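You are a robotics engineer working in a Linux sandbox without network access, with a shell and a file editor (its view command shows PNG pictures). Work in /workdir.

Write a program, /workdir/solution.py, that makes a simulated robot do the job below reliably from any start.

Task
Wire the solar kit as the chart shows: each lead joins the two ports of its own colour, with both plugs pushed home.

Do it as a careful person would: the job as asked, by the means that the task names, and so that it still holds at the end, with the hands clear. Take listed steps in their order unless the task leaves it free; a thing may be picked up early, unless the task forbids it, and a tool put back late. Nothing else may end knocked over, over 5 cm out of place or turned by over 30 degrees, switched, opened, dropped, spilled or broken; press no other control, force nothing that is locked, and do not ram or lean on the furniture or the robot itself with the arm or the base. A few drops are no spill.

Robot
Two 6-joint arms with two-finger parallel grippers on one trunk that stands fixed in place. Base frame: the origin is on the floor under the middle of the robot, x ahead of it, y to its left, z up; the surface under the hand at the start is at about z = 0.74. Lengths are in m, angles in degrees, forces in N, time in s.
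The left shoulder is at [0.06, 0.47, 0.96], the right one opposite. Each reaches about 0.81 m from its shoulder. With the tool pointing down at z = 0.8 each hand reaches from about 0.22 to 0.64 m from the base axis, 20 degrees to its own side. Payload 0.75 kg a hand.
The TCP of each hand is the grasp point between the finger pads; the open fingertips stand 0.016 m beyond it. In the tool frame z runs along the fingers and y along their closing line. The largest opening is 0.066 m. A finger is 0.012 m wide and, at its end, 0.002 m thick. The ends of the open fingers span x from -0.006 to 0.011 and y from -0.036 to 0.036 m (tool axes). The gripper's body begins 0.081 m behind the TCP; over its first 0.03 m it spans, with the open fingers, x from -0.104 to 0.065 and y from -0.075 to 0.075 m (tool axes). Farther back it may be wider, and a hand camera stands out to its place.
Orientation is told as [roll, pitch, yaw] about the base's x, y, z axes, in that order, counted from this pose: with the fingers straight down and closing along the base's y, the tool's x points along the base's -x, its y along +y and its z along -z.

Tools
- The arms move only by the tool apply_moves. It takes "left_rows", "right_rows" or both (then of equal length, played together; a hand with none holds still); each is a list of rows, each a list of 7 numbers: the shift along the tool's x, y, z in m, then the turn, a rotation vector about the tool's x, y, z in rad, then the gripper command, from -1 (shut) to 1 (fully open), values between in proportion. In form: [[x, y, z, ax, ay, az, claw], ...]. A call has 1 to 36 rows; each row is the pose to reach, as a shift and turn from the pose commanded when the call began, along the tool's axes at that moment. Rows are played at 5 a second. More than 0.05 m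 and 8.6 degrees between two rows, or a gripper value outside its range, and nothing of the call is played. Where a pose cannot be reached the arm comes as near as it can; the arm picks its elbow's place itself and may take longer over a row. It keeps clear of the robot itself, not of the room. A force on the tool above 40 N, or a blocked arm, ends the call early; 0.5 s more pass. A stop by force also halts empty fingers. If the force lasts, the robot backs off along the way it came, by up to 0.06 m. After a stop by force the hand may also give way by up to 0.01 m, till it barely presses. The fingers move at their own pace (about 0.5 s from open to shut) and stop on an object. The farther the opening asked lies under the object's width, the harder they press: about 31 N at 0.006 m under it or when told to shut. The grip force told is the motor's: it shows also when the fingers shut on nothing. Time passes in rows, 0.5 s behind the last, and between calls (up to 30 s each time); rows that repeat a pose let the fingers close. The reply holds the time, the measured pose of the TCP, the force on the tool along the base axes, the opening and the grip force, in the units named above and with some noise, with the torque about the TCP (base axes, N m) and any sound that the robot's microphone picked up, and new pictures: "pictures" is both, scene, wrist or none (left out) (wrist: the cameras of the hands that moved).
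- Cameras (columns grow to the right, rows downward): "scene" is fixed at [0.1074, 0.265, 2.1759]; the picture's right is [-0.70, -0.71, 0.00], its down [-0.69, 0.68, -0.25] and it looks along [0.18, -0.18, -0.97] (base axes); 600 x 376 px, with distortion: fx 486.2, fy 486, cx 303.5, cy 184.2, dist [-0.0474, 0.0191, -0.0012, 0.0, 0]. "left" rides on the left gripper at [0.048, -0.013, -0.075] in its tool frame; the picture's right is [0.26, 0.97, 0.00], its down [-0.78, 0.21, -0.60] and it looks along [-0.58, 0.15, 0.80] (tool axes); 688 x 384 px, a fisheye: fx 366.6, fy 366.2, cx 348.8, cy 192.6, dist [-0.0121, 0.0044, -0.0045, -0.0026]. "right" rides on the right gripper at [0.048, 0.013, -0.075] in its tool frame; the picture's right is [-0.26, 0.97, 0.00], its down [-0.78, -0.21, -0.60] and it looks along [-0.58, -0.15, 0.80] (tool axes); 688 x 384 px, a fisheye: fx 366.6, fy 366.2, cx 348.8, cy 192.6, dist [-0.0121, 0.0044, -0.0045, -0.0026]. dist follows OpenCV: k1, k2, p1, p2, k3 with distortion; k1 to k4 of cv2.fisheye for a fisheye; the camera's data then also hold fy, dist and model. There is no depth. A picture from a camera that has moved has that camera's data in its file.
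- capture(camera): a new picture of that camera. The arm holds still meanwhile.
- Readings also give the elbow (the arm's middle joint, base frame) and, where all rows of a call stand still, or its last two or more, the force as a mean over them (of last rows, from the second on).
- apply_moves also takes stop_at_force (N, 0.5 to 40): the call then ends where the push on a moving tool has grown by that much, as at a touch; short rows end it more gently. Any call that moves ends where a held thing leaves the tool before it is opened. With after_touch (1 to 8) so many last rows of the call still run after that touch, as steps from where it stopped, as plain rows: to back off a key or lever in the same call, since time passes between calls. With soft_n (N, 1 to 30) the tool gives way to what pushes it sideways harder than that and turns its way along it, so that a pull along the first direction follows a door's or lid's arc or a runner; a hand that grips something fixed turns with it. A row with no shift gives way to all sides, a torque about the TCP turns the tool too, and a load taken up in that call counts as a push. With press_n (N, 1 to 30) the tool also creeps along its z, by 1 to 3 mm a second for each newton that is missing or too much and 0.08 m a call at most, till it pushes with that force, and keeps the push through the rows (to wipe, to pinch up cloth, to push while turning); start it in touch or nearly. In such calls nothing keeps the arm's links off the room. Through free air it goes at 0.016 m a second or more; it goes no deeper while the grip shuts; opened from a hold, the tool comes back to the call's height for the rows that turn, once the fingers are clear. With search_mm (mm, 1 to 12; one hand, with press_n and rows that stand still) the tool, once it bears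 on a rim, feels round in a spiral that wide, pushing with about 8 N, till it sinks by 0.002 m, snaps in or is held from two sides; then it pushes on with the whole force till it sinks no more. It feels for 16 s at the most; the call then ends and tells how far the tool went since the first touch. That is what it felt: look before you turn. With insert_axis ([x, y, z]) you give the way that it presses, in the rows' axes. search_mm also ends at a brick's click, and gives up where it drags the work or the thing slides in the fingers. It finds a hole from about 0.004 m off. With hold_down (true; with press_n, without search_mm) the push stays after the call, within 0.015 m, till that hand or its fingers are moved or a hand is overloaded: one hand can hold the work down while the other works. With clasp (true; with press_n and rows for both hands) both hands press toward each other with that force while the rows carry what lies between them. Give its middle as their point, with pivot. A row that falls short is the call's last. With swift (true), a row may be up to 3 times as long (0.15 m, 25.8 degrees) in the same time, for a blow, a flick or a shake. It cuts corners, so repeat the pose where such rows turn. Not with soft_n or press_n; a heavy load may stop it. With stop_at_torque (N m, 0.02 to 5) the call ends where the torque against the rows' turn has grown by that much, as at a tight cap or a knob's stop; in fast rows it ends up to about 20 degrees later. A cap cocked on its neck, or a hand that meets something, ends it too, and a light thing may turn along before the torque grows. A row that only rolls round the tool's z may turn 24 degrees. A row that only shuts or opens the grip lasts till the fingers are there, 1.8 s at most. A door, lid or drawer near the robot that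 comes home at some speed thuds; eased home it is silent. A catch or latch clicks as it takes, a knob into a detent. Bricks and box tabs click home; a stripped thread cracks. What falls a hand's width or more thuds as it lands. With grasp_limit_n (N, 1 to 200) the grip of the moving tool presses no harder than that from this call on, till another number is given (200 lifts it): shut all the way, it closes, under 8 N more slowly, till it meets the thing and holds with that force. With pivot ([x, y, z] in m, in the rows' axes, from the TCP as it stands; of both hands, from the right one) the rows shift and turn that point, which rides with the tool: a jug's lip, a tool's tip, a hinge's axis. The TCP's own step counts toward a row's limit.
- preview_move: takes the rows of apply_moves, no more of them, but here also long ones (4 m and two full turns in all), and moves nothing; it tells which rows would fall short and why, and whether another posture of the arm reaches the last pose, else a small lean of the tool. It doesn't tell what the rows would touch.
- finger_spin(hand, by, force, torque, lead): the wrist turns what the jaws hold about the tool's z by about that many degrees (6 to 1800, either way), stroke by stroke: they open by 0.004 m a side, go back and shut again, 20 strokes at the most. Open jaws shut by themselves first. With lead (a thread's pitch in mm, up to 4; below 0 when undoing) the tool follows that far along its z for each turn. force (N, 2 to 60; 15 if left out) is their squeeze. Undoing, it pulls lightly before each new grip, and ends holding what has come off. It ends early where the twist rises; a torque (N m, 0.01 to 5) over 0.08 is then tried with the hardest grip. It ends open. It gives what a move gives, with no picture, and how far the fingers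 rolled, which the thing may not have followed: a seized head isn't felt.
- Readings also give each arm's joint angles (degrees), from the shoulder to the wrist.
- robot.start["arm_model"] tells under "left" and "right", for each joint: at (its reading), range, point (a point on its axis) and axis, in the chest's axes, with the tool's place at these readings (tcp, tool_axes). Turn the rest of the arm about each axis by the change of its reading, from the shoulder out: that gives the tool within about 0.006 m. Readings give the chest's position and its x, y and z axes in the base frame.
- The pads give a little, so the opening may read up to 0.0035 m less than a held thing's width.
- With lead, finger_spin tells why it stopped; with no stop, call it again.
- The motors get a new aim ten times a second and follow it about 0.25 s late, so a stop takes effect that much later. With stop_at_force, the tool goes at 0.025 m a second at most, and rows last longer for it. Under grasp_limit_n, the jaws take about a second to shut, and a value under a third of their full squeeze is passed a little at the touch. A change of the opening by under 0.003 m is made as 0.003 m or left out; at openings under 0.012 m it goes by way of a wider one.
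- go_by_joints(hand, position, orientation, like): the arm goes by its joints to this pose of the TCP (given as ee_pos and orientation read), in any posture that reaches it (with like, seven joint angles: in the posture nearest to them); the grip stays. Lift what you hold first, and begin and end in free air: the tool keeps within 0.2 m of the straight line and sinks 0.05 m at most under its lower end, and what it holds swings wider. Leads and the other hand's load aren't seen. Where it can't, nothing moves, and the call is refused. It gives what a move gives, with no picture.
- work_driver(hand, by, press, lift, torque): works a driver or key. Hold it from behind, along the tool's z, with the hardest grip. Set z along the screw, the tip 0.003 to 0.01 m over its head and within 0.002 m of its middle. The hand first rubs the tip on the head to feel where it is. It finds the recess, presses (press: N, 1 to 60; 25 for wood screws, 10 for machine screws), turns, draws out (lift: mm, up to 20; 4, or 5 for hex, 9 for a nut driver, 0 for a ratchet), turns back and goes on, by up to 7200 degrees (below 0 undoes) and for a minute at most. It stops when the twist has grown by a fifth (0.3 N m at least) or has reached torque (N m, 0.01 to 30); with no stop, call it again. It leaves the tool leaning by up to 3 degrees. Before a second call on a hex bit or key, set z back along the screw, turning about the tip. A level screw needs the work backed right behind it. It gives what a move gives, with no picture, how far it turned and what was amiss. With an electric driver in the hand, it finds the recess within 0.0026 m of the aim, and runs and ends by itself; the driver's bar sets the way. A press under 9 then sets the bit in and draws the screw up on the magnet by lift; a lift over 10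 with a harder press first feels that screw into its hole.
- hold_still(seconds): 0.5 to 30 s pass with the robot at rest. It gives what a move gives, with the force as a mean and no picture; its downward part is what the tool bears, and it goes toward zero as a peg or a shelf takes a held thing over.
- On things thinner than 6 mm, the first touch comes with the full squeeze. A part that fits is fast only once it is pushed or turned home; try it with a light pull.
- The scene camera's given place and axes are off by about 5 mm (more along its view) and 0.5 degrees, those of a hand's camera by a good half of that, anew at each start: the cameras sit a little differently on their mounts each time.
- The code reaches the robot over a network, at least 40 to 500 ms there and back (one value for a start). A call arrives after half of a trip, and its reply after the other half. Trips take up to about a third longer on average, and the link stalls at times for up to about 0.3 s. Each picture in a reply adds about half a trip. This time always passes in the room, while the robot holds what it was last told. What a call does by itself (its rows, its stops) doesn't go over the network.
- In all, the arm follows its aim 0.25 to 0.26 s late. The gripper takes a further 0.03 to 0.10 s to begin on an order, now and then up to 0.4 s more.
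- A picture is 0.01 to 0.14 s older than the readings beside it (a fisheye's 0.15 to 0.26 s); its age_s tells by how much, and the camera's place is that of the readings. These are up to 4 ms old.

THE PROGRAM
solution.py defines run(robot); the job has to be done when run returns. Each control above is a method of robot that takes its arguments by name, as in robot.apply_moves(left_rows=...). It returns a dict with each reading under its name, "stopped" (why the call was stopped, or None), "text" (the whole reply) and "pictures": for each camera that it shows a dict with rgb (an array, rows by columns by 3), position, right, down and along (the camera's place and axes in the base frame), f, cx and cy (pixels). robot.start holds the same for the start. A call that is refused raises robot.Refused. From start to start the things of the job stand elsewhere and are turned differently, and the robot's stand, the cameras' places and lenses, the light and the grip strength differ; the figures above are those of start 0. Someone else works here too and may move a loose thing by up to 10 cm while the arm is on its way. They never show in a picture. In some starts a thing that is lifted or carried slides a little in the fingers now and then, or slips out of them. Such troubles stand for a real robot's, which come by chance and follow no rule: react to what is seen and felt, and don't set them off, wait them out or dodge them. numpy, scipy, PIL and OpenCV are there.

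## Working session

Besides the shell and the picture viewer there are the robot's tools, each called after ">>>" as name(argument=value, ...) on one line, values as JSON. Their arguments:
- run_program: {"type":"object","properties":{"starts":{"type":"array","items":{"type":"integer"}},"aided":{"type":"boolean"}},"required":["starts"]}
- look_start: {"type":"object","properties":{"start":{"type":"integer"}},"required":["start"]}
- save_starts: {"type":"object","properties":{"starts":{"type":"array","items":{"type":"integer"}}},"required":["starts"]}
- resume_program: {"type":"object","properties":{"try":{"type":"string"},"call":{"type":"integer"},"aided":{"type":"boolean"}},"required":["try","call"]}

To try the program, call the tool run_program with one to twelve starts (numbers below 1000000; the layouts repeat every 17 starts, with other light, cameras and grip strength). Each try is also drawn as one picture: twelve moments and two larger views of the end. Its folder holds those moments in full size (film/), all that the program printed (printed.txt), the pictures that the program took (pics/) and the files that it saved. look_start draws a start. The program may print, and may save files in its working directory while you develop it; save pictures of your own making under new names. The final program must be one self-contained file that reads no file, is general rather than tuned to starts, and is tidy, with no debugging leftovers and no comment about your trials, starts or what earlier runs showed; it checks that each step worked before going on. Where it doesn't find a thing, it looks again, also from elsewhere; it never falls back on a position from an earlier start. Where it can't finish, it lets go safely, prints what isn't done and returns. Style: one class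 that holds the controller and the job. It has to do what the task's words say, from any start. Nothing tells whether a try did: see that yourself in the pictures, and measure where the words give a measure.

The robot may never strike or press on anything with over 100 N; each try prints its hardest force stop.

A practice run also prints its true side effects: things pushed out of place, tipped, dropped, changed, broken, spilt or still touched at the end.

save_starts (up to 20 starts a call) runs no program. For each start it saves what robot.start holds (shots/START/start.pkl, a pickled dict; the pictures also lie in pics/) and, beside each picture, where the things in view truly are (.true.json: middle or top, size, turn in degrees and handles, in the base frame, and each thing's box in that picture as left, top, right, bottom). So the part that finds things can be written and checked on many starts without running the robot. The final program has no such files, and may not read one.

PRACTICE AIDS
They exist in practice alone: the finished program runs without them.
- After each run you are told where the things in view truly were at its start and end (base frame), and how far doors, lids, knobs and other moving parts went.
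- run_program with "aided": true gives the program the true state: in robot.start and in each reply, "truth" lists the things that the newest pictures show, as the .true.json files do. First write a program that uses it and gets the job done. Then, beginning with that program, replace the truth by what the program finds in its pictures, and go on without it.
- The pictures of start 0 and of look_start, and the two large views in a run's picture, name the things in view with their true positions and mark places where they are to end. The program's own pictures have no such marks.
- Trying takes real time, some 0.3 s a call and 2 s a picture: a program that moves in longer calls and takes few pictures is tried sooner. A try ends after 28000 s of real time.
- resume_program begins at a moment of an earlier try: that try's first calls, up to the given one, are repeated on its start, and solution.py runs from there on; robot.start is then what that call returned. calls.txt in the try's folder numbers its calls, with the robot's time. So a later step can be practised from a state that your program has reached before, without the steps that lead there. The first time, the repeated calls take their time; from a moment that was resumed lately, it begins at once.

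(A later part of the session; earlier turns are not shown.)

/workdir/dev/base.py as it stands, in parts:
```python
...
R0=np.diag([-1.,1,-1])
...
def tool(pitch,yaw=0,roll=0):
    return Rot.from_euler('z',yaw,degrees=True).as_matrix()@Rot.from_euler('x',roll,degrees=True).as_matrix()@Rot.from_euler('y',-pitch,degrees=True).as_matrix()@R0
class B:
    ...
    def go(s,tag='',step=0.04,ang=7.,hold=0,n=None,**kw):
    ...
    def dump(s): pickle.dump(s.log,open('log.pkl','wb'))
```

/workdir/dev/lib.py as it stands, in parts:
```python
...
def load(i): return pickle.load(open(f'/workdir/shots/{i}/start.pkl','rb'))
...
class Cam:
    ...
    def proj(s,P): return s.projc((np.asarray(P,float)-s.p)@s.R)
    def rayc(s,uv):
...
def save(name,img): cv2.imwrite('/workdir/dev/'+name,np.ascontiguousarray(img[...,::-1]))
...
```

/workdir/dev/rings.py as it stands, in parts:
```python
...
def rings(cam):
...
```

```bash
cd /workdir/dev && cat > kin.py <<'E'
import numpy as np
from scipy.spatial.transform import Rotation as Rot
from lib import load
from base import tool, rpy
J=[0,1,3,4,5,6]
def rod(a,t):
    K=np.array([[0,-a[2],a[1]],[a[2],0,-a[0]],[-a[1],a[0],0]]); return np.eye(3)+np.sin(t)*K+(1-np.cos(t))*K@K
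class Arm:
    def __init__(s,start,h):
        m=start['arm_model'][h]; s.at=np.radians(m['at'])[J]; s.rng=np.radians(m['range'])[J]
        s.pt=np.array(m['point'])[J]+start['chest position']; s.ax=np.array(m['axis'])[J]; s.ax/=np.linalg.norm(s.ax,axis=1)[:,None]
        s.tcp=np.array(m['tcp'])+start['chest position']; u,_,vt=np.linalg.svd(np.array(m['tool_axes']).T); s.R=u@vt
    def fk(s,q):
        R=np.eye(3); t=np.zeros(3); P=[];A=[]
        for a,p,d in zip(s.ax,s.pt,q-s.at):
            P.append(R@p+t); A.append(R@a); Q=rod(a,d); t=t+R@(p-Q@p); R=R@Q
        p=R@s.tcp+t; P=np.array(P);A=np.array(A)
        return p,R@s.R,np.vstack([np.cross(A,p-P).T,A.T]),P,A
    def ik(s,p,R,q):
        q=q.copy()
        for _ in range(60):
            c,C,Jm,_,_=s.fk(q); e=np.r_[p-c,Rot.from_matrix(R@C.T).as_rotvec()]
            if np.linalg.norm(e)<1e-5: break
            dq=Jm.T@np.linalg.solve(Jm@Jm.T+1e-4*np.eye(6),e); q=np.clip(q+dq/max(1,np.abs(dq).max()/0.3),s.rng[:,0],s.rng[:,1])
        return q,np.linalg.norm(e)
if __name__=='__main__':
    st=load(3); a=Arm(st,'left')
    for q,p in [([58.0, 43.4, 72.8, -38.7, 50.5, 79.5],[0.4486,0.0294,0.8404]),([37.4, 28.6, 118.1, -100.5, 25.1, 130.4],[0.486,0.2491,0.8009]),([6.8, -30.5, 145.4, -4.8, 35.5, 10.0],[0.3291, 0.448, 0.949])]:
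        r=a.fk(np.radians(q)); print(np.round((r[0]-p)*1000,1))
    print(np.round(a.fk(np.zeros(6))[3],4),np.round(a.fk(np.zeros(6))[4],3),a.fk(np.zeros(6))[0],a.fk(np.zeros(6))[1])
    for pitch in (30,35,40,45):
        print('pitch',pitch)
        for y in (0.44,0.40,0.3,0.2,0.1,0.0,-0.03,-0.06):
            q,e=a.ik(np.array([0.53,y,0.793]),tool(pitch),np.radians([30,30,100,-60,30,90])); print(y,np.round(np.degrees(q)),'%.4f'%e)
E
python3 kin.py
```

```text
[0.2 0.2 0.1]
[ 0.2 -0.1  0.5]
[ 0.1 -0.4  0.1]
[[0.06   0.47   0.9119]
 [0.06   0.47   0.9599]
 [0.1196 0.47   1.2599]
 [0.1196 0.47   1.4599]
 [0.1196 0.47   1.5599]
 [0.1196 0.47   1.6646]] [[ 0.  0. -1.]
 [-0.  1.  0.]
 [-0.  1. -0.]
 [-0.  0. -1.]
 [-0.  1.  0.]
 [ 0.  0. -1.]] [0.11953779 0.46991916 1.75960822] [[ 9.99999450e-01  7.03455593e-04 -7.78532440e-04]
 [-7.03490601e-04  9.99999752e-01 -4.46928972e-05]
 [ 7.78500807e-04  4.52405628e-05  9.99999696e-01]]
pitch 30
0.44 [  5.  26. 116. -16.   8.  20.] 0.0000
0.4 [ 11.  27. 114. -30.  11.  39.] 0.0000
0.3 [ 25.  31. 107. -40.  19.  60.] 0.0000
0.2 [ 36.  38.  93. -37.  30.  65.] 0.0000
0.1 [ 45.  48.  72. -32.  42.  65.] 0.0000
0.0 [ 52.  69.  29. -26.  64.  60.] 0.0000
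-0.03 [ 53.  70.  11. -25.  73.  57.] 0.2526
-0.06 [ 55.  70.   2. -24.  78.  56.] 0.1775
pitch 35
0.44 [  5.  26. 119. -91.   3.  95.] 0.0000
0.4 [ 11.  27. 118. -81.   6.  90.] 0.0000
0.3 [ 26.  30. 110. -64.  16.  84.] 0.0000
0.2 [ 37.  37.  96. -51.  26.  80.] 0.0000
0.1 [ 46.  47.  75. -41.  39.  75.] 0.0000
0.0 [ 53.  66.  38. -33.  58.  66.] 0.0000
-0.03 [ 55.  70.  15. -30.  69.  61.] 0.1800
-0.06 [ 56.  70.   2. -29.  75.  58.] 0.1173
pitch 40
0.44 [   5.   26.  122. -159.    9.  163.] 0.0000
0.4 [  12.   27.  121. -134.   10.  144.] 0.0000
0.3 [ 26.  31. 113. -92.  17. 113.] 0.0000
0.2 [ 38.  37.  99. -68.  26.  97.] 0.0000
0.1 [ 47.  47.  79. -52.  37.  85.] 0.0000
0.0 [ 54.  64.  44. -40.  53.  73.] 0.0000
-0.03 [ 56.  70.  22. -36.  63.  67.] 0.1011
-0.06 [ 57.  70.   7. -34.  70.  63.] 0.0832
pitch 45
0.44 [   5.   27.  125. -168.   17.  172.] 0.0000
0.4 [  12.   28.  124. -151.   18.  161.] 0.0000
0.3 [  27.   31.  116. -113.   21.  135.] 0.0000
0.2 [ 39.  37. 102. -84.  27. 113.] 0.0000
0.1 [ 48.  47.  81. -64.  36.  97.] 0.0000
0.0 [ 55.  63.  48. -49.  51.  81.] 0.0000
-0.03 [ 57.  70.  29. -44.  59.  74.] 0.0487
-0.06 [ 58.  70.   2. -39.  73.  62.] 0.2797
```

```bash
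cd /workdir && cat dev/base.py > solution.py; cat >> solution.py <<'E'
def run(robot):
    b=B(robot)
    rng=np.random.default_rng(1)
    b.go('a',left=([0.36,0.35,0.92],tool(20)),right=([0.36,-0.35,0.92],tool(20)),hold=2,pictures='both')
    for k in range(26):
        yl=rng.uniform(0.04,0.40); yr=rng.uniform(-0.40,min(-0.04,yl-0.42)) if yl-0.42>-0.40 else -0.4
        if k%2: yl,yr=-yr,-yl
        T={}
        for h,y in (('left',yl),('right',yr)):
            T[h]=([rng.uniform(0.36,0.47),y,rng.uniform(0.80,0.88)],tool(rng.uniform(15,40),rng.uniform(-22,22),rng.uniform(-12,12)))
        b.go('b',hold=3,pictures='wrist',**T)
    for d in ([0.02,0,0],[-0.02,0,0],[0,0.02,0],[0,-0.02,0],[0,0,0.02],[0,0,-0.02]):
        d=np.array(d); L=np.array([0.46,0.2,0.81]); Rr=np.array([0.46,-0.22,0.81])
        b.go('h0',left=(L+d,tool(35)),right=(Rr+d,tool(35)),hold=1)
        b.go('h',left=(L,tool(35)),right=(Rr,tool(35)),hold=3,pictures='wrist')
    b.dump()
E
```

```text
(no output)
```

>>> run_program(starts=[3])

```text
start 3: the program ran to its end; ended at 96 s after 39 calls; force stops 0; side effects: none; picture: runs/003_start3/film.png
truly, at the start (base frame, m): yellow lead middle [0.313, 0.209, 0.744]; yellow plug middle [0.406, 0.295, 0.747], turned -60.0 degrees; yellow plug middle [0.437, 0.245, 0.747], turned -65.0 degrees; red lead middle [0.364, -0.097, 0.744]; red plug middle [0.485, -0.073, 0.747], turned -94.0 degrees; red plug middle [0.492, -0.128, 0.747], turned -91.0 degrees; white lead middle [0.351, -0.022, 0.744]; white plug middle [0.461, 0.045, 0.747], turned -71.0 degrees; white plug middle [0.479, -0.012, 0.747], turned -72.0 degrees; orange lead middle [0.345, -0.382, 0.744]; orange plug middle [0.473, -0.388, 0.747], turned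 -107.0 degrees; orange plug middle [0.455, -0.445, 0.747], turned -107.0 degrees; green lead middle [0.311, 0.336, 0.743]; green plug middle [0.417, 0.407, 0.747], turned -70.0 degrees; green plug middle [0.438, 0.351, 0.747], turned -70.0 degrees; blue lead middle [0.35, -0.31, 0.744]
truly, at the end (base frame, m): yellow lead middle [0.313, 0.209, 0.744]; yellow plug middle [0.406, 0.295, 0.747], turned -60.0 degrees; yellow plug middle [0.437, 0.245, 0.747], turned -65.0 degrees; red lead middle [0.364, -0.097, 0.744]; red plug middle [0.485, -0.073, 0.747], turned -94.0 degrees; red plug middle [0.492, -0.128, 0.747], turned -91.0 degrees; white lead middle [0.351, -0.022, 0.744]; white plug middle [0.461, 0.045, 0.747], turned -71.0 degrees; white plug middle [0.479, -0.012, 0.747], turned -72.0 degrees; orange lead middle [0.345, -0.382, 0.744]; orange plug middle [0.473, -0.388, 0.747], turned -107.0 degrees; orange plug middle [0.455, -0.445, 0.747], turned -107.0 degrees; green lead middle [0.311, 0.336, 0.743]; green plug middle [0.417, 0.407, 0.747], turned -70.0 degrees; green plug middle [0.438, 0.351, 0.747], turned -70.0 degrees; blue lead middle [0.35, -0.31, 0.744]
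4.7, -60.9, 55.9, 119.3] None
h left t 86.7 pos [0.3903 0.2405 0.8891] err [-69.7  40.5  79.1] rot [-13.   -4.2 -24. ] F [0.0, 2.5, -0.1] open 0.0661 0.0 q [33.4, 1.3, 0.0, 136.9, 113.5, 3.2, -99.4] None
h right t 86.7 pos [ 0.4631 -0.132   0.8133] err [ 3.1 88.   3.3] rot [  1.3 -13.9 -23.4] F [8.3, 13.0, -8.0] open 0.0661 0.1 q [55.9, 41.6, 0.0, 90.0, -62.8, 54.4, 122.5] None
h0 left t 88.3 pos [0.3836 0.2213 0.894 ] err [-76.4  41.3  84. ] rot [-13.1  -4.2 -23.9] F [-1.6, 3.4, -0.8] open 0.0661 0.0 q [37.5, 1.3, 0.0, 135.5, 115.3, 0.1, -98.0] None
h0 right t 88.3 pos [ 0.4555 -0.1487  0.8121] err [-4.5 91.3  2.1] rot [  1.3 -13.9 -23.4] F [8.1, 12.0, -7.9] open 0.0661 0.1 q [55.5, 39.2, 0.0, 95.3, -64.9, 52.8, 125.5] None
h left t 89.9 pos [0.3942 0.2361 0.8942] err [-65.8  36.1  84.2] rot [-13.1  -5.  -24. ] F [2.0, -3.1, -0.4] open 0.0661 0.1 q [33.9, 1.3, 0.0, 135.9, 113.8, 2.6, -99.4] None
h right t 89.9 pos [ 0.4657 -0.1313  0.8246] err [ 5.7 88.7 14.6] rot [  2.5 -14.4 -23.4] F [-5.9, -9.9, 3.1] open 0.0661 0.0 q [55.7, 40.1, 0.0, 90.4, -63.0, 54.1, 122.5] None
h0 left t 91.3 pos [0.3935 0.2376 0.8934] err [-66.5  37.6  63.4] rot [-13.1  -4.6 -23.7] F [7.4, -6.9, -2.7] open 0.0661 0.1 q [33.7, 1.2, 0.0, 136.1, 107.5, 2.6, -92.9] None
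h0 right t 91.3 pos [ 0.4606 -0.1303  0.8335] err [ 0.6 89.7  3.5] rot [  1.7 -14.  -23.3] F [7.0, 8.8, -8.3] open 0.0661 0.1 q [56.3, 38.9, 0.0, 90.3, -61.4, 55.5, 120.4] None
h left t 92.3 pos [0.3935 0.2376 0.8937] err [-66.5  37.6  83.7] rot [-12.8  -4.8 -24.2] F [-0.5, -0.8, -0.1] open 0.0661 0.1 q [33.7, 1.1, 0.0, 136.2, 108.0, 2.6, -94.1] None
h right t 92.3 pos [ 0.4631 -0.1305  0.8261] err [ 3.1 89.5 16.1] rot [  2.  -14.2 -23.5] F [-6.6, -8.6, 3.8] open 0.0661 0.0 q [56.0, 39.9, 0.0, 90.3, -62.4, 54.7, 121.9] None
h0 left t 94.2 pos [0.3977 0.2335 0.8783] err [-62.3  33.5  88.3] rot [-13.1  -5.2 -23.9] F [1.1, -1.5, 4.2] open 0.0661 0.0 q [33.9, 4.6, 0.0, 136.1, 155.4, 5.3, -141.0] None
h0 right t 94.2 pos [ 0.4676 -0.1306  0.8058] err [ 7.6 89.4 15.8] rot [  2.1 -14.2 -23.3] F [-7.6, -8.6, 4.7] open 0.0661 0.0 q [55.5, 42.8, 0.0, 89.4, -64.0, 53.4, 123.9] None
h left t 96.0 pos [0.3937 0.2372 0.8893] err [-66.3  37.2  79.3] rot [-12.9  -4.6 -23.8] F [6.0, -4.1, -3.1] open 0.0661 0.1 q [33.8, 1.9, 0.0, 136.3, 125.4, 2.8, -111.1] None
h right t 96.0 pos [ 0.4662 -0.1306  0.8135] err [ 6.2 89.4  3.5] rot [  1.8 -14.  -23.4] F [8.5, 10.7, -8.1] open 0.0661 0.1 q [55.7, 41.8, 0.0, 89.5, -63.0, 54.1, 122.6] None
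```

```bash
cd /workdir; cut -c1-230 runs/003_start3/printed.txt | sed -e 's/F \[[^]]*\] open [0-9. ]*//' | head -56; python3 - <<'E'
import pickle
L=pickle.load(open('runs/003_start3/log.pkl','rb'))
for i,(t,r,c) in enumerate(L):
    extra=[l for l in r['text'].split('\n') if not l.startswith(('left_','right_','t:','chest','left joints','right joints'))]
    if extra: print(i,extra, [k for k in r if not k.startswith(('left_','right_'))])
E
```

```text
a left t 2.7 pos [0.3605 0.3493 0.9198] err [ 0.5 -0.7 -0.2] rot [-0.5  0.3  0.3] q [27.1, -10.0, 0.0, 131.7, -12.9, 41.2, 35.9] None
a right t 2.7 pos [ 0.3602 -0.3475  0.9193] err [ 0.2  2.5 -0.7] rot [ 0.4  0.6 -0.1] q [27.4, -9.7, 0.0, 131.4, -12.8, 41.5, 35.8] None
b left t 5.6 pos [0.3736 0.2255 0.8754] err [-2.3  1.2 -0.5] rot [-0.5  0.1  0.2] q [48.2, 11.2, 0.0, 116.8, -30.5, 44.6, 64.2] None
b right t 5.6 pos [ 0.4017 -0.2059  0.8461] err [-3.3 -0.   2.1] rot [ 0.4  0.1 -0.1] q [40.7, 17.9, 0.0, 111.0, -10.9, 37.3, 37.7] None
b left t 8.0 pos [0.3936 0.2891 0.8324] err [ 0.2 -1.5 -3.9] rot [-0.2  0.6 -0.1] q [29.0, 10.6, 0.0, 127.5, -2.6, 22.9, 28.1] None
b right t 8.0 pos [ 0.3883 -0.1585  0.8542] err [-0.6  0.2 -5.8] rot [-0.6  0.7 -0.2] q [47.4, 17.3, 0.0, 112.4, -18.2, 29.3, 64.6] None
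b left t 10.6 pos [0.4162 0.3823 0.8222] err [-3.3 -3.9  0. ] rot [-1.   0.2  0.1] q [20.1, 12.2, 0.0, 127.5, -25.2, 28.2, 61.9] None
b right t 10.6 pos [ 0.3757 -0.138   0.8527] err [3.  1.1 2.8] rot [ 0.6 -0.1 -0.2] q [54.9, 17.5, 0.0, 118.0, -56.1, 24.0, 101.6] None
b left t 12.9 pos [0.4125 0.3789 0.8073] err [ 2.  -3.   2.3] rot [-0.9 -0.2  0.2] q [25.7, 13.9, 0.0, 135.5, -72.1, 21.8, 107.4] None
b right t 12.9 pos [ 0.3874 -0.0571  0.867 ] err [-1.2 -2.8 -0.2] rot [ 0.  -0.  -0.1] q [59.2, 29.2, 0.0, 90.9, -30.1, 44.0, 79.2] None
b left t 16.2 pos [0.433  0.093  0.8643] err [-2.2 -0.3  1.3] rot [-0.2  0.1  0.2] q [50.7, 31.6, 0.0, 84.9, -19.0, 49.7, 76.0] None
b right t 16.2 pos [ 0.3695 -0.3368  0.867 ] err [ 0.5  3.2 -1.4] rot [ 0.5  0.4 -0.2] q [27.0, -4.7, 0.0, 146.6, -69.5, 6.7, 77.9] None
b left t 20.2 pos [0.4299 0.3961 0.8535] err [-1.1 -3.1 -4.1] rot [-0.4  0.6 -0.1] q [7.5, 4.2, 0.0, 138.8, 77.2, 7.4, -74.6] None
b right t 20.2 pos [ 0.4312 -0.14    0.8662] err [ 0.9 -1.3  1.8] rot [0.5 0.1 0.2] q [55.4, 28.6, 0.0, 96.7, -49.0, 51.6, 101.1] None
b left t 21.6 pos [0.4308 0.391  0.8519] err [ 6.  28.9 49.9] rot [-13.7  -5.4 -24.1] q [10.9, 4.5, 0.0, 139.0, 76.2, 2.2, -68.4] None
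b right t 21.6 pos [ 0.4374 -0.1625  0.8547] err [-20.   92.9   1.9] rot [  4.2 -14.5 -21.2] q [51.9, 27.3, 0.0, 100.2, -46.8, 47.3, 92.8] None
b left t 24.1 pos [0.456  0.3979 0.8588] err [ 5.2 17.9 45.6] rot [-13.5  -4.7 -24. ] q [-0.4, 9.8, 0.0, 127.5, 55.4, 27.2, -77.9] None
b right t 24.1 pos [ 0.3454 -0.2113  0.8111] err [-34.2 128.  -20.6] rot [  4.4 -14.5 -20.8] q [55.6, 20.0, 0.0, 121.2, -45.4, 38.9, 124.2] None
b left t 27.5 pos [0.2863 0.166  0.9552] err [-115.5   87.9   97.2] rot [-12.8  -4.8 -23.9] q [64.4, -9.0, 0.0, 130.3, -42.7, 32.3, 69.9] None
b right t 27.5 pos [ 0.371  -0.2497  0.8505] err [-58.5 113.5 -14.3] rot [  5.  -14.3 -20.8] q [52.7, 14.1, 0.0, 124.7, -55.4, 44.0, 114.7] None
b left t 30.7 pos [0.3725 0.3646 0.8578] err [-15.8  52.2  51.9] rot [-13.3  -5.1 -24.3] q [14.5, -2.9, 0.0, 142.5, 27.5, 15.0, -21.7] None
b right t 30.7 pos [ 0.3209 -0.2605  0.8077] err [-53.3 138.1 -22.4] rot [  5.8 -15.  -20.6] q [59.5, 15.4, 0.0, 140.4, -83.1, 36.6, 149.4] None
b left t 33.5 pos [0.3932 0.2942 0.8974] err [-46.7  43.1  68.2] rot [-13.1  -4.9 -24. ] q [14.1, 0.0, 0.0, 134.4, 63.2, 30.1, -64.0] None
b right t 33.5 pos [ 0.3946 -0.0884  0.8243] err [ 12.2 117.5   1.6] rot [  5.  -14.9 -20.6] q [61.9, 36.0, 0.0, 91.8, -47.4, 51.8, 123.2] None
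b left t 36.3 pos [0.3463 0.1858 0.9551] err [-100.7   64.7   94.4] rot [-13.1  -5.  -24.1] q [54.0, -3.4, 0.0, 122.0, -32.7, 36.6, 72.9] None
b right t 36.3 pos [ 0.3643 -0.2688  0.7883] err [-50.7 121.  -17.9] rot [  4.5 -14.3 -20.7] q [53.4, 25.9, 0.0, 124.0, -59.9, 45.8, 137.2] None
b left t 39.0 pos [0.3388 0.2943 0.929 ] err [-53.7  72.1  67.5] rot [-13.1  -4.3 -24.4] q [29.6, -17.8, 0.0, 144.0, 15.7, 16.6, -23.3] None
b right t 39.0 pos [ 0.3993 -0.1299  0.8251] err [ -4.9 111.4   1.5] rot [  5.3 -14.3 -20.7] q [63.3, 36.3, 0.0, 98.3, -61.5, 58.6, 146.2] None
b left t 42.0 pos [0.3906 0.4254 0.9059] err [ 5.1 59.8 38.6] rot [-13.4  -4.7 -24.4] q [1.2, -10.1, 0.0, 138.4, 24.8, 26.6, -19.7] None
b right t 42.0 pos [ 0.4673 -0.0178  0.8681] err [31.  89.8 26.4] rot [  4.9 -14.4 -20.8] q [58.1, 43.9, 0.0, 68.4, -42.9, 51.8, 108.9] None
b left t 45.2 pos [0.3385 0.1766 0.9265] err [-104.9   64.2   97.7] rot [-12.9  -4.3 -23.9] q [46.4, -4.1, 0.0, 132.5, 1.1, 10.5, 19.8] None
b right t 45.2 pos [ 0.3911 -0.1938  0.791 ] err [-24.3 114.9 -10.3] rot [  4.6 -14.3 -20.6] q [55.5, 28.2, 0.0, 120.9, -81.0, 36.1, 126.2] None
b left t 48.0 pos [0.3512 0.3442 0.9288] err [-31.8  72.3  56.4] rot [-13.5  -4.6 -23.9] q [21.2, -15.3, 0.0, 136.3, 6.0, 35.0, -14.9] None
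b right t 48.0 pos [ 0.3539 -0.1859  0.8509] err [-34.9 123.5 -17. ] rot [  4.8 -14.6 -20.5] q [61.7, 16.2, 0.0, 127.1, -77.3, 39.5, 134.8] None
b left t 50.5 pos [0.2926 0.2537 0.9145] err [-70.3  83.1  78.8] rot [-13.4  -5.  -24.2] q [34.7, -16.9, 0.0, 146.8, 43.6, 19.2, -24.5] None
b right t 50.5 pos [ 0.3612 -0.1646  0.8368] err [-23.3 120.8  -8.2] rot [  5.2 -14.9 -20.8] q [60.4, 20.0, 0.0, 120.9, -68.1, 36.7, 125.8] None
b left t 52.9 pos [0.3427 0.2162 0.9101] err [-83.5  57.9  87.1] rot [-12.8  -4.7 -24.2] q [32.8, -4.5, 0.0, 141.5, 96.2, 17.7, -86.0] None
b right t 52.9 pos [ 0.4138 -0.2488  0.8379] err [-52.1 101.3  -5.3] rot [  4.8 -14.2 -20.7] q [49.9, 19.7, 0.0, 127.2, -86.1, 40.1, 146.1] None
b left t 55.8 pos [0.3053 0.1274 0.9541] err [-128.9   75.2  108.5] rot [-12.7  -5.  -24.2] q [56.8, -1.2, 0.0, 118.0, -9.3, 33.3, 62.2] None
b right t 55.8 pos [ 0.3635 -0.2743  0.7977] err [-52.6 119.7 -13.8] rot [  5.2 -14.5 -20.6] q [55.6, 25.5, 0.0, 126.8, -68.0, 49.1, 143.9] None
b left t 59.4 pos [0.4014 0.4448 0.8765] err [20.3 51.2 33.5] rot [-13.6  -4.6 -24.2] q [2.1, -4.8, 0.0, 140.0, 13.2, 16.3, -13.0] None
b right t 59.4 pos [0.4948 0.0267 0.8885] err [47.2 83.3 34.8] rot [  4.9 -14.6 -21. ] q [62.0, 65.3, 0.0, 28.4, -51.3, 74.5, 71.5] None
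b left t 63.0 pos [0.2597 0.1804 0.9401] err [-110.6   97.9   92.1] rot [-12.9  -4.9 -24.1] q [53.5, -13.8, 0.0, 136.1, 8.3, 23.9, 14.8] None
b right t 63.0 pos [ 0.3169 -0.2447  0.8323] err [-53.8 132.8 -27. ] rot [  4.5 -14.8 -20.8] q [66.0, 18.1, 0.0, 130.1, -63.5, 53.1, 131.9] None
b left t 65.8 pos [0.3479 0.3459 0.8869] err [-29.3  65.5  56. ] rot [-13.4  -4.9 -24.4] q [5.9, -3.6, 0.0, 136.7, 43.6, 43.0, -67.2] None
b right t 65.8 pos [ 0.4141 -0.0856  0.8441] err [  8.5 109.    7. ] rot [  5.  -14.5 -20.3] q [64.1, 45.9, 0.0, 74.5, -51.3, 74.7, 114.4] None
b left t 68.5 pos [0.3675 0.4097 0.9177] err [-2.7 72.3 40.6] rot [-13.3  -4.6 -24.5] q [-14.4, -8.4, 0.0, 142.9, 65.8, 47.6, -88.6] None
b right t 68.5 pos [ 0.3509 -0.2542  0.8083] err [-51.6 126.2 -18.8] rot [  4.5 -14.5 -20.6] q [61.5, 26.2, 0.0, 126.1, -69.4, 54.5, 142.5] None
b left t 70.7 pos [0.3034 0.2544 0.8858] err [-69.4  74.5  76.7] rot [-13.5  -4.7 -24. ] q [36.3, -10.5, 0.0, 148.4, 58.9, 9.9, -59.7] None
b right t 70.7 pos [ 0.3799 -0.2556  0.7961] err [-47.9 118.   -6.5] rot [  2.5 -14.6 -23.5] q [51.9, 24.4, 0.0, 138.4, -115.8, 41.6, 175.3] None
b left t 73.6 pos [0.349  0.3391 0.8587] err [-29.   57.8  56.8] rot [-13.1  -4.8 -24.3] q [22.4, -3.9, 0.0, 140.9, 8.3, 21.6, 12.9] None
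b right t 73.6 pos [ 0.4631 -0.1301  0.8436] err [-1.1 88.8 15.6] rot [  2.5 -14.5 -23.4] q [55.5, 46.7, 0.0, 70.6, -46.3, 75.7, 116.7] None
b left t 76.2 pos [0.4098 0.3773 0.8882] err [-11.5  43.2  48.3] rot [-13.3  -4.4 -24.1] q [11.8, -3.9, 0.0, 137.1, 19.9, 16.2, -25.8] None
b right t 76.2 pos [ 0.4349 -0.0403  0.8566] err [ 24.5  99.5 -10.4] rot [  0.3 -13.8 -23.3] q [58.7, 45.5, 0.0, 63.6, -31.8, 66.9, 99.5] None
h0 left t 78.4 pos [0.4068 0.2311 0.8964] err [-73.2  31.1  86.4] rot [-12.6  -4.3 -24.5] q [33.1, 3.0, 0.0, 132.6, 63.6, 3.4, -50.2] None
h0 right t 78.4 pos [ 0.4822 -0.1394  0.8202] err [ 2.2 80.6 10.2] rot [  1.4 -13.9 -23. ] q [53.5, 41.3, 0.0, 88.8, -63.0, 53.1, 119.7] None
7 ["left hand out of reach, approached as far as the arm can: row 1 (row 1: the arm can't take that pose from this posture; short by 0.004 m and 2.0 degrees)"] ['stopped', 'text', 't', 'left hand out of reach, approached as far as the arm can', "left joints allow a turn about the tool's z of", "right joints allow a turn about the tool's z of", 'chest position', 'chest axes', 'pictures']
24 ['right hand out of reach, approached as far as the arm can: row 5 (row 5: joint 6 at its end (1 is at the shoulder); short by 0.005 m and 4.0 degrees)'] ['stopped', 'text', 't', 'right hand out of reach, approached as far as the arm can', "left joints allow a turn about the tool's z of", "right joints allow a turn about the tool's z of", 'chest position', 'chest axes', 'pictures']
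35 ["left hand out of reach, approached as far as the arm can: row 1 (row 1: the arm can't take that pose from this posture; short by 0.015 m and 0.0 degrees)"] ['stopped', 'text', 't', 'left hand out of reach, approached as far as the arm can', "left joints allow a turn about the tool's z of", "right joints allow a turn about the tool's z of", 'chest position', 'chest axes', 'pictures']
36 ["left hand out of reach, approached as far as the arm can: row 1 (row 1: the arm can't take that pose from this posture; short by 0.016 m and 0.0 degrees)"] ['stopped', 'text', 't', 'left hand out of reach, approached as far as the arm can', "left joints allow a turn about the tool's z of", "right joints allow a turn about the tool's z of", 'chest position', 'chest axes', 'pictures']
```

```bash
cd /workdir/dev && cat > sfm.py <<'E'
from lib import *
from rings import rings
import sys
from scipy.spatial.transform import Rotation as Rot
run=sys.argv[1]
L=pickle.load(open(f'../runs/{run}/log.pkl','rb'))
V=[]
for t,r,c in L:
    for h in ('left','right'):
        if h in r.get('pictures',{}): V.append(dict(h=h,cam=Cam(r['pictures'][h]),q=np.array(r[h+'_joint angles']),p=np.array(r[h+'_ee_pos']),o=r[h+'_orientation'],F=r[h+'_force'],tag=t))
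masks={}
for h in ('left','right'):
    S=np.array([v['cam'].rgb.max(2) for v in V if v['h']==h]); m=(np.percentile(S,85,axis=0)<75).astype(np.uint8)
    masks[h]=1-cv2.dilate(m,np.ones((13,13)))
save('mask.png',np.dstack([np.hstack([masks['left'],masks['right']])*255]*3))
sift=cv2.SIFT_create(contrastThreshold=0.012,enable_precise_upscale=True)
for v in V:
    k,d=sift.detectAndCompute(cv2.cvtColor(v['cam'].rgb,cv2.COLOR_RGB2GRAY),masks[v['h']])
    v['uv']=np.array([x.pt for x in k]); v['d']=np.sqrt(d/d.sum(1,keepdims=True)); v['r']=v['cam'].rayc(v['uv']); v['rings']=rings(v['cam'])
bf=cv2.BFMatcher(); par={}
def find(a):
    while par.setdefault(a,a)!=a: a=par[a]
    return a
np_=0
for i,a in enumerate(V):
    for j in range(i):
        b=V[j]
        if np.linalg.norm(a['cam'].p-b['cam'].p)>0.25: continue
        m=[x for x,y in bf.knnMatch(a['d'],b['d'],k=2) if x.distance<0.7*y.distance]
        if len(m)<15: continue
        ia=np.array([x.queryIdx for x in m]); ib=np.array([x.trainIdx for x in m])
        E,inl=cv2.findEssentialMat(a['r'][ia,:2]/a['r'][ia,2:],b['r'][ib,:2]/b['r'][ib,2:],np.eye(3),cv2.RANSAC,0.999,0.002)
        if inl is None or inl.sum()<15: continue
        np_+=1
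        for x,y in zip(ia[inl[:,0]>0],ib[inl[:,0]>0]): par[find((i,x))]=find((j,y))
T={}
for k in list(par): T.setdefault(find(k),[]).append(k)
T=[t for t in T.values() if len(t)>=4 and len({a for a,_ in t})==len(t)]
print(len(V),np_,len(T),sum(map(len,T)))
for v in V: del v['d']
pickle.dump((V,T),open(f'sfm_{run}.pkl','wb'))
print([sum(any(a==i for a,_ in t) for t in T) for i in range(len(V))])
E
time python3 sfm.py 003_start3
```

```text
66 868 1907 13441
[56, 67, 76, 60, 53, 161, 34, 288, 25, 278, 127, 108, 68, 255, 63, 256, 87, 73, 368, 125, 67, 132, 237, 143, 273, 85, 338, 114, 73, 374, 500, 174, 198, 245, 365, 266, 447, 143, 318, 98, 46, 365, 397, 145, 188, 186, 142, 99, 342, 171, 65, 81, 74, 314, 405, 225, 350, 201, 384, 224, 406, 238, 370, 216, 362, 227]
real	0m46.941s
user	0m58.354s
sys	0m0.711s
```

```bash
cd /workdir/dev && cat > ba.py <<'E'
from lib import *
import sys, scipy.sparse as sp, scipy.sparse.linalg as spl
from scipy.spatial.transform import Rotation as Rot
from scipy import ndimage as ni
run=sys.argv[1]
V,T=pickle.load(open(f'sfm_{run}.pkl','rb'))
NOM=np.array([0.39,0.28,0.195,0.115,0.081,0.047,0.013,-0.021,-0.055,-0.089,-0.155,-0.238,-0.318,-0.394])
COL=np.array([[173,129,9],[143,27,14],[181,164,145],[173,129,9],[143,27,14],[181,164,145],[175,82,18],[45,105,48],[43,66,122],[96,51,108],[175,82,18],[45,105,48],[43,66,122],[96,51,108]],float)
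def edge(cam,s,rad,col):
    a=np.linspace(0,2*np.pi,48,endpoint=False); ch=np.argmax(col)
    for it in range(2):
        k=np.linspace(0.75,1.3,45); q=s+rad*k[None,:,None]*np.stack([np.cos(a),np.sin(a)],-1)[:,None,:]
        uv=cam.proj(cam.p+np.concatenate([np.ones(q.shape[:2]+(1,)),q],-1))
        I=ni.map_coordinates(cam.rgb[...,ch].astype(float),[uv[...,1],uv[...,0]],order=1,mode='nearest')
        th=(I[:,:3].mean(1)+I[:,-10:].min(1))/2; j=np.argmax(I<th[:,None],1).clip(1); ar=np.arange(48)
        f=(I[ar,j-1]-th)/(I[ar,j-1]-I[ar,j]+1e-9); kk=k[j-1]+f.clip(0,1)*(k[1]-k[0])
        p=s+rad*kk[:,None]*np.stack([np.cos(a),np.sin(a)],-1)
        M=np.c_[2*p,np.ones(48)]; z=np.linalg.lstsq(M,(p*p).sum(1),rcond=None)[0]; s=z[:2]; rad=np.sqrt(z[2]+s@s)
    r=np.c_[np.ones(48),p]; r/=np.linalg.norm(r,axis=1)[:,None]
    c=np.r_[1,s]; return (c/np.linalg.norm(c))@cam.R, r@cam.R
obs=[];P=[]
RO=[]
for i,v in enumerate(V):
    for e,s,rad,res,col,h in v['rings']:
        p=v['cam'].p+0.012/rad*np.r_[1,s]
        if res>0.035 or abs(p[0]-0.53)>0.05 or abs(p[2]-0.783)>0.03: continue
        cd=np.linalg.norm(COL/COL.sum(1)[:,None]-col/col.sum(),axis=1); cost=cd/0.05+abs(NOM-p[1])/0.03; k=np.argmin(cost)
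        if cost[k]>2.5: continue
        c,ed=edge(v['cam'],s,rad,col); obs.append((i,k,c,3.)); RO.append((i,k,ed))
P=[np.array([0.535,y,0.783]) for y in NOM]
for t in T:
    A=np.zeros((3,3));b=np.zeros(3)
    for i,k in t:
        d=V[i]['cam'].R@V[i]['r'][k]; M=np.eye(3)-np.outer(d,d); A+=M; b+=M@V[i]['cam'].p
    if np.linalg.eigvalsh(A)[0]/len(t)<0.004: continue
    p=np.linalg.solve(A,b)
    if max(np.arccos(np.dot((p-V[i]['cam'].p)/np.linalg.norm(p-V[i]['cam'].p),V[i]['cam'].R@V[i]['r'][k])) for i,k in t)>0.15 or p[0]<0.35: continue
    for i,k in t: obs.append((i,len(P),V[i]['r'][k],1.))
    P.append(p)
P=np.array(P); ci=np.array([o[0] for o in obs]); pi=np.array([o[1] for o in obs]); ray=np.array([o[2] for o in obs]); W=np.array([o[3] for o in obs])
C=np.array([v['cam'].p for v in V]); R=np.array([v['cam'].R for v in V]); C0=C.copy(); R0=R.copy(); n=len(V)
def skew(v): 
    S=np.zeros(v.shape[:-1]+(3,3)); S[...,0,1]=-v[...,2];S[...,0,2]=v[...,1];S[...,1,2]=-v[...,0]; return S-np.swapaxes(S,-1,-2)
for it in range(40):
    d=P[pi]-C[ci]; L=np.linalg.norm(d,axis=1); u=d/L[:,None]; w=np.einsum('nij,nj->ni',R[ci],ray)
    r=366*(u-w); e=np.linalg.norm(r,axis=1); c=max(0.6,15*0.75**it); wt=W/np.sqrt(1+(e/c)**2)
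    Jp=366*(np.eye(3)-u[:,:,None]*u[:,None,:])/L[:,None,None]; Jr=366*skew(w)
    Jall=np.concatenate([-Jp,Jr,Jp],2)*wt[:,None,None]
    cols=np.concatenate([ci[:,None]*6+np.arange(6),6*n+pi[:,None]*3+np.arange(3)],1)
    Jm=sp.csr_matrix((Jall.ravel(),(np.repeat(np.arange(3*len(ci)),9),np.repeat(cols,3,0).ravel())),shape=(3*len(ci),6*n+3*len(P)))
    pw=np.r_[np.tile([1/0.03]*3+[1/0.3]*3,n),np.full(3*len(P),1e-3)]**2
    pr=np.r_[np.c_[C-C0,Rot.from_matrix(R@R0.transpose(0,2,1)).as_rotvec()].ravel(),np.zeros(3*len(P))]
    H=(Jm.T@Jm+sp.diags(pw+np.r_[np.zeros(6*n),np.full(3*len(P),1e3)])).tocsc(); dx=-spl.spsolve(H,Jm.T@(r*wt[:,None]).ravel()+pw*pr)
    dc=dx[:6*n].reshape(n,6); C+=dc[:,:3]; R=Rot.from_rotvec(dc[:,3:]).as_matrix()@R; P+=dx[6*n:].reshape(-1,3)
print('median px',np.median(e),'rings',np.median(e[pi<14]),(pi<14).sum())
# gauge: table plane & row
rs=np.random.default_rng(0); cand=P[14:][(abs(P[14:,2]-0.74)<0.03)&(P[14:,0]<0.7)]; best=0
for _ in range(3000):
    a=cand[rs.choice(len(cand),3,replace=False)]; nn=np.cross(a[1]-a[0],a[2]-a[0]); nn/=np.linalg.norm(nn); m=abs((cand-a[0])@nn)<0.0008
    if abs(nn[2])>0.98 and m.sum()>best: best=m.sum(); M=m
tp=cand[M]; nn=np.linalg.svd(tp-tp.mean(0))[2][2]; nn*=np.sign(nn[2]); print('table pts',best,len(cand),nn,tp.std(0))
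ey=np.linalg.svd(P[:14]-P[:14].mean(0))[2][0]; ey*=np.sign(ey[1]); print('row',ey,ey@nn); ey-=nn*(ey@nn); ey/=np.linalg.norm(ey); G=np.array([np.cross(ey,nn),ey,nn])
o=P[6].copy(); f=lambda X:(X-o)@G.T+[o[0],o[1],0.74+(o-tp.mean(0))@nn]
P=f(P); C=f(C); R=G@R
print(np.round(P[:14],4)); print(np.round(np.diff(P[:14,1])*1000,1))
rad=[[] for _ in range(14)]
for i,k,ed in RO:
    w=ed@R[i].T; q=C[i]+w*((P[k,0]-C[i,0])/w[:,0])[:,None]; rad[k].append(np.median(np.linalg.norm(q-P[k],axis=1)))
print([round(np.median(x)*1000,2) for x in rad])
for i,v in enumerate(V): v['C']=C[i]; v['R']=R[i]
pickle.dump((V,P),open(f'ba_{run}.pkl','wb'))
for h in ('left','right'):
  for v in V:
    if v['h']==h:
        E=v['R']@v['cam'].R.T; tcp=v['C']+E@(v['p']-v['cam'].p)
        print(h[0],v['tag'],np.round(v['q'][[0,1,3,4,5,6]]).astype(int),'dTCP',np.round((tcp-v['p'])*1000,1),'rot',np.round(np.degrees(Rot.from_matrix(E).as_rotvec()),2))
E
time python3 ba.py 003_start3
```

```text
median px 0.2452876386958952 rings 0.052064723075425076 204
table pts 25 132 [-0.01827334 -0.00670398  0.99981055] [0.05097127 0.28797565 0.00231287]
row [-0.00158294  0.99999218  0.00362509] -0.003050593787192262
[[ 0.5166  0.3764  0.7681]
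 [ 0.5169  0.2748  0.7683]
 [ 0.5169  0.1881  0.7685]
 [ 0.5169  0.1154  0.7687]
 [ 0.5169  0.0815  0.7688]
 [ 0.5171  0.0474  0.7687]
 [ 0.5172  0.0134  0.7688]
 [ 0.5172 -0.0205  0.7689]
 [ 0.5172 -0.0545  0.769 ]
 [ 0.5172 -0.0884  0.7691]
 [ 0.5171 -0.1517  0.7694]
 [ 0.5168 -0.227   0.7699]
 [ 0.5166 -0.3042  0.7702]
 [ 0.5168 -0.374   0.7704]]
[-101.7  -86.7  -72.6  -34.   -34.1  -34.   -34.   -33.9  -33.9  -63.3
  -75.3  -77.2  -69.8]
[np.float64(11.93), np.float64(11.98), np.float64(11.97), np.float64(11.94), np.float64(11.97), np.float64(11.96), np.float64(12.0), np.float64(11.97), np.float64(11.95), np.float64(11.96), np.float64(12.02), np.float64(11.95), np.float64(11.9), np.float64(11.88)]
l a [ 27 -10 132 -13  41  36] dTCP [ -4.8  -9.3 -16.6] rot [-0.93 -0.54 -0.66]
l b [ 48  11 117 -30  45  64] dTCP [ -9.4  -5.  -14.4] rot [-1.69  0.23 -1.24]
l b [ 29  11 128  -3  23  28] dTCP [ -8.7  -6.3 -11.1] rot [-0.81 -0.34 -0.48]
l b [ 20  12 128 -25  28  62] dTCP [ -9.2 -13.9 -11.7] rot [-0.64  0.7  -0.5 ]
l b [ 26  14 136 -72  22 107] dTCP [-14.2 -16.8  -9.9] rot [-0.86  3.73 -0.95]
l b [ 51  32  85 -19  50  76] dTCP [-13.4   2.2 -13.8] rot [-1.44 -0.07 -0.82]
l b [  8   4 139  77   7 -75] dTCP [-13.9  -3.6 -16.7] rot [1.9  0.66 0.88]
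l b [ 11   4 139  76   2 -68] dTCP [-13.3  -2.1 -14.9] rot [1.4  0.52 0.28]
l b [  0  10 128  55  27 -78] dTCP [-13.3  -5.6 -18.2] rot [1.57 0.04 0.89]
l b [ 64  -9 130 -43  32  70] dTCP [ -6.   -2.1 -16.3] rot [-1.71  0.76 -1.48]
l b [ 14  -3 142  28  15 -22] dTCP [ -6.1  -5.9 -13.4] rot [ 0.52 -0.83  0.25]
l b [ 14   0 134  63  30 -64] dTCP [ -7.8   0.5 -20.1] rot [ 1.4  -0.01  1.07]
l b [ 54  -3 122 -33  37  73] dTCP [ -7.6  -2.7 -17. ] rot [-1.64  0.3  -1.26]
l b [ 30 -18 144  16  17 -23] dTCP [ -2.5  -4.4 -15. ] rot [-0.59 -1.03  0.12]
l b [  1 -10 138  25  27 -20] dTCP [ -6.6  -8.1 -17.1] rot [ 0.85 -0.61  0.42]
l b [ 46  -4 132   1  10  20] dTCP [ -5.3  -0.5 -13.7] rot [-1.49 -0.51 -0.34]
l b [ 21 -15 136   6  35 -15] dTCP [ -3.   -7.1 -16.8] rot [-0.41 -1.   -0.1 ]
l b [ 35 -17 147  44  19 -24] dTCP [  0.5   0.6 -15.6] rot [ 0.08 -0.81  0.81]
l b [ 33  -4 142  96  18 -86] dTCP [ -6.1   6.1 -20.6] rot [1.75 0.49 1.11]
l b [ 57  -1 118  -9  33  62] dTCP [ -4.    2.  -15.3] rot [-1.66 -0.02 -0.55]
l b [  2  -5 140  13  16 -13] dTCP [ -7.8 -10.8 -15.2] rot [ 0.49 -0.98 -0.06]
l b [ 54 -14 136   8  24  15] dTCP [  0.9  -0.1 -14.1] rot [-1.56 -0.53 -0.03]
l b [  6  -4 137  44  43 -67] dTCP [ -4.5  -4.1 -18.9] rot [ 1.14 -0.41  0.83]
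l b [-14  -8 143  66  48 -89] dTCP [ -7.7  -6.1 -23.1] rot [1.76 0.97 1.09]
l b [ 36 -10 148  59  10 -60] dTCP [  1.5  11.5 -14.2] rot [-0.61  0.89  2.97]
l b [ 22  -4 141   8  22  13] dTCP [ -4.5  -6.8 -12.7] rot [-0.39 -0.69 -0.23]
l b [ 12  -4 137  20  16 -26] dTCP [ -7.9  -7.5 -15.2] rot [ 0.34 -0.9   0.16]
l h [ 34   2 136  93   3 -79] dTCP [ -9.3   5.4 -17.7] rot [1.93 0.11 0.77]
l h [  34    1  137  130    3 -115] dTCP [-13.1   6.2 -20.7] rot [2.05 1.76 0.72]
l h [ 33   1 137 114   3 -99] dTCP [-11.3   6.2 -19.1] rot [2.02 1.12 0.98]
l h [ 34   1 136 114   3 -99] dTCP [-11.5   6.4 -19.6] rot [1.99 1.13 0.95]
l h [ 34   1 136 108   3 -94] dTCP [-10.8   6.4 -19.1] rot [1.78 1.   1.28]
l h [  34    2  136  125    3 -111] dTCP [-13.    5.8 -20.3] rot [1.83 1.74 1.02]
r a [ 27 -10 131 -13  42  36] dTCP [  1.5  27.7 -20.6] rot [ 0.01  3.91 -2.51]
r b [ 41  18 111 -11  37  38] dTCP [ -0.6  17.9 -17.5] rot [-0.46  3.77 -2.35]
r b [ 47  17 112 -18  29  65] dTCP [  2.   12.9 -17.8] rot [-0.63  3.56 -2.51]
r b [ 55  18 118 -56  24 102] dTCP [  8.8   9.9 -14.1] rot [-0.5   1.86 -3.31]
r b [ 59  29  91 -30  44  79] dTCP [  4.2   6.1 -16.6] rot [-0.75  2.97 -2.91]
r b [ 27  -5 147 -70   7  78] dTCP [  8.9  22.7 -15.7] rot [-0.56  1.82 -3.37]
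r b [ 55  29  97 -49  52 101] dTCP [  1.    8.2 -14.4] rot [-0.37  1.85 -3.33]
r b [ 52  27 100 -47  47  93] dTCP [ -3.4  20.4 -13. ] rot [-0.63  1.14 -3.68]
r b [ 56  20 121 -45  39 124] dTCP [  5.   11.1 -10.6] rot [-1.01  1.38 -3.23]
r b [ 53  14 125 -55  44 115] dTCP [  5.3  13.9 -11.5] rot [-0.6   1.13 -3.29]
r b [ 60  15 140 -83  37 149] dTCP [12.6 16.8 -4.8] rot [-0.   -0.3  -3.03]
r b [ 62  36  92 -47  52 123] dTCP [  2.4   4.5 -11.4] rot [-0.55  1.64 -3.36]
r b [ 53  26 124 -60  46 137] dTCP [ 3.5 14.1 -6.3] rot [-0.91  0.28 -3.07]
r b [ 63  36  98 -62  59 146] dTCP [ 1.8  5.8 -8.8] rot [-0.18  0.63 -3.28]
r b [ 58  44  68 -43  52 109] dTCP [ -0.8   1.  -17.9] rot [-0.22  2.56 -3.22]
r b [ 56  28 121 -81  36 126] dTCP [ 7.8 13.2 -6.1] rot [-0.01  0.13 -3.2 ]
r b [ 62  16 127 -77  40 135] dTCP [11.  11.9 -8.9] rot [ 0.21  0.37 -3.28]
r b [ 60  20 121 -68  37 126] dTCP [ 9.8 10.4 -9.7] rot [-0.16  0.78 -3.37]
r b [ 50  20 127 -86  40 146] dTCP [ 5.3 14.5 -8.2] rot [ 0.16 -0.06 -3.2 ]
r b [ 56  26 127 -68  49 144] dTCP [ 4.7 15.2 -4.3] rot [-0.5   0.03 -2.99]
r b [ 62  65  28 -51  74  72] dTCP [ -2.7   0.5 -18.2] rot [ 0.43  2.81 -2.99]
r b [ 66  18 130 -64  53 132] dTCP [ 9.8 14.9 -5.7] rot [-0.39  0.14 -3.09]
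r b [ 64  46  74 -51  75 114] dTCP [ -0.3   4.7 -10.3] rot [-0.27  1.33 -3.26]
r b [ 62  26 126 -69  54 142] dTCP [ 7.  15.1 -4.2] rot [-0.31 -0.27 -3.07]
r b [  52   24  138 -116   42  175] dTCP [10.5 17.4 -3. ] rot [ 0.97 -0.8  -3.41]
r b [ 56  47  71 -46  76 117] dTCP [ -5.9   6.9 -12. ] rot [-0.4   1.64 -3.22]
r b [ 59  46  64 -32  67 100] dTCP [ -1.7   2.6 -16.2] rot [-0.56  2.74 -3.  ]
r h [ 56  41  90 -63  54 122] dTCP [-1.3  6.6 -9.9] rot [-0.08  0.95 -3.38]
r h [ 56  41  91 -63  54 123] dTCP [-1.7  7.1 -9.9] rot [-0.16  0.97 -3.4 ]
r h [ 56  42  90 -63  54 122] dTCP [-1.3  6.7 -9.6] rot [-0.1   0.96 -3.36]
r h [ 56  40  90 -63  54 122] dTCP [ -1.5   6.6 -10.4] rot [-0.09  0.97 -3.39]
r h [ 56  40  90 -62  55 122] dTCP [-2.6  7.7 -4.4] rot [ 0.07  1.01 -3.39]
r h [ 56  42  90 -63  54 123] dTCP [ -1.7   6.5 -10. ] rot [-0.06  0.95 -3.34]
real	0m48.389s
user	0m47.062s
sys	0m1.492s
```

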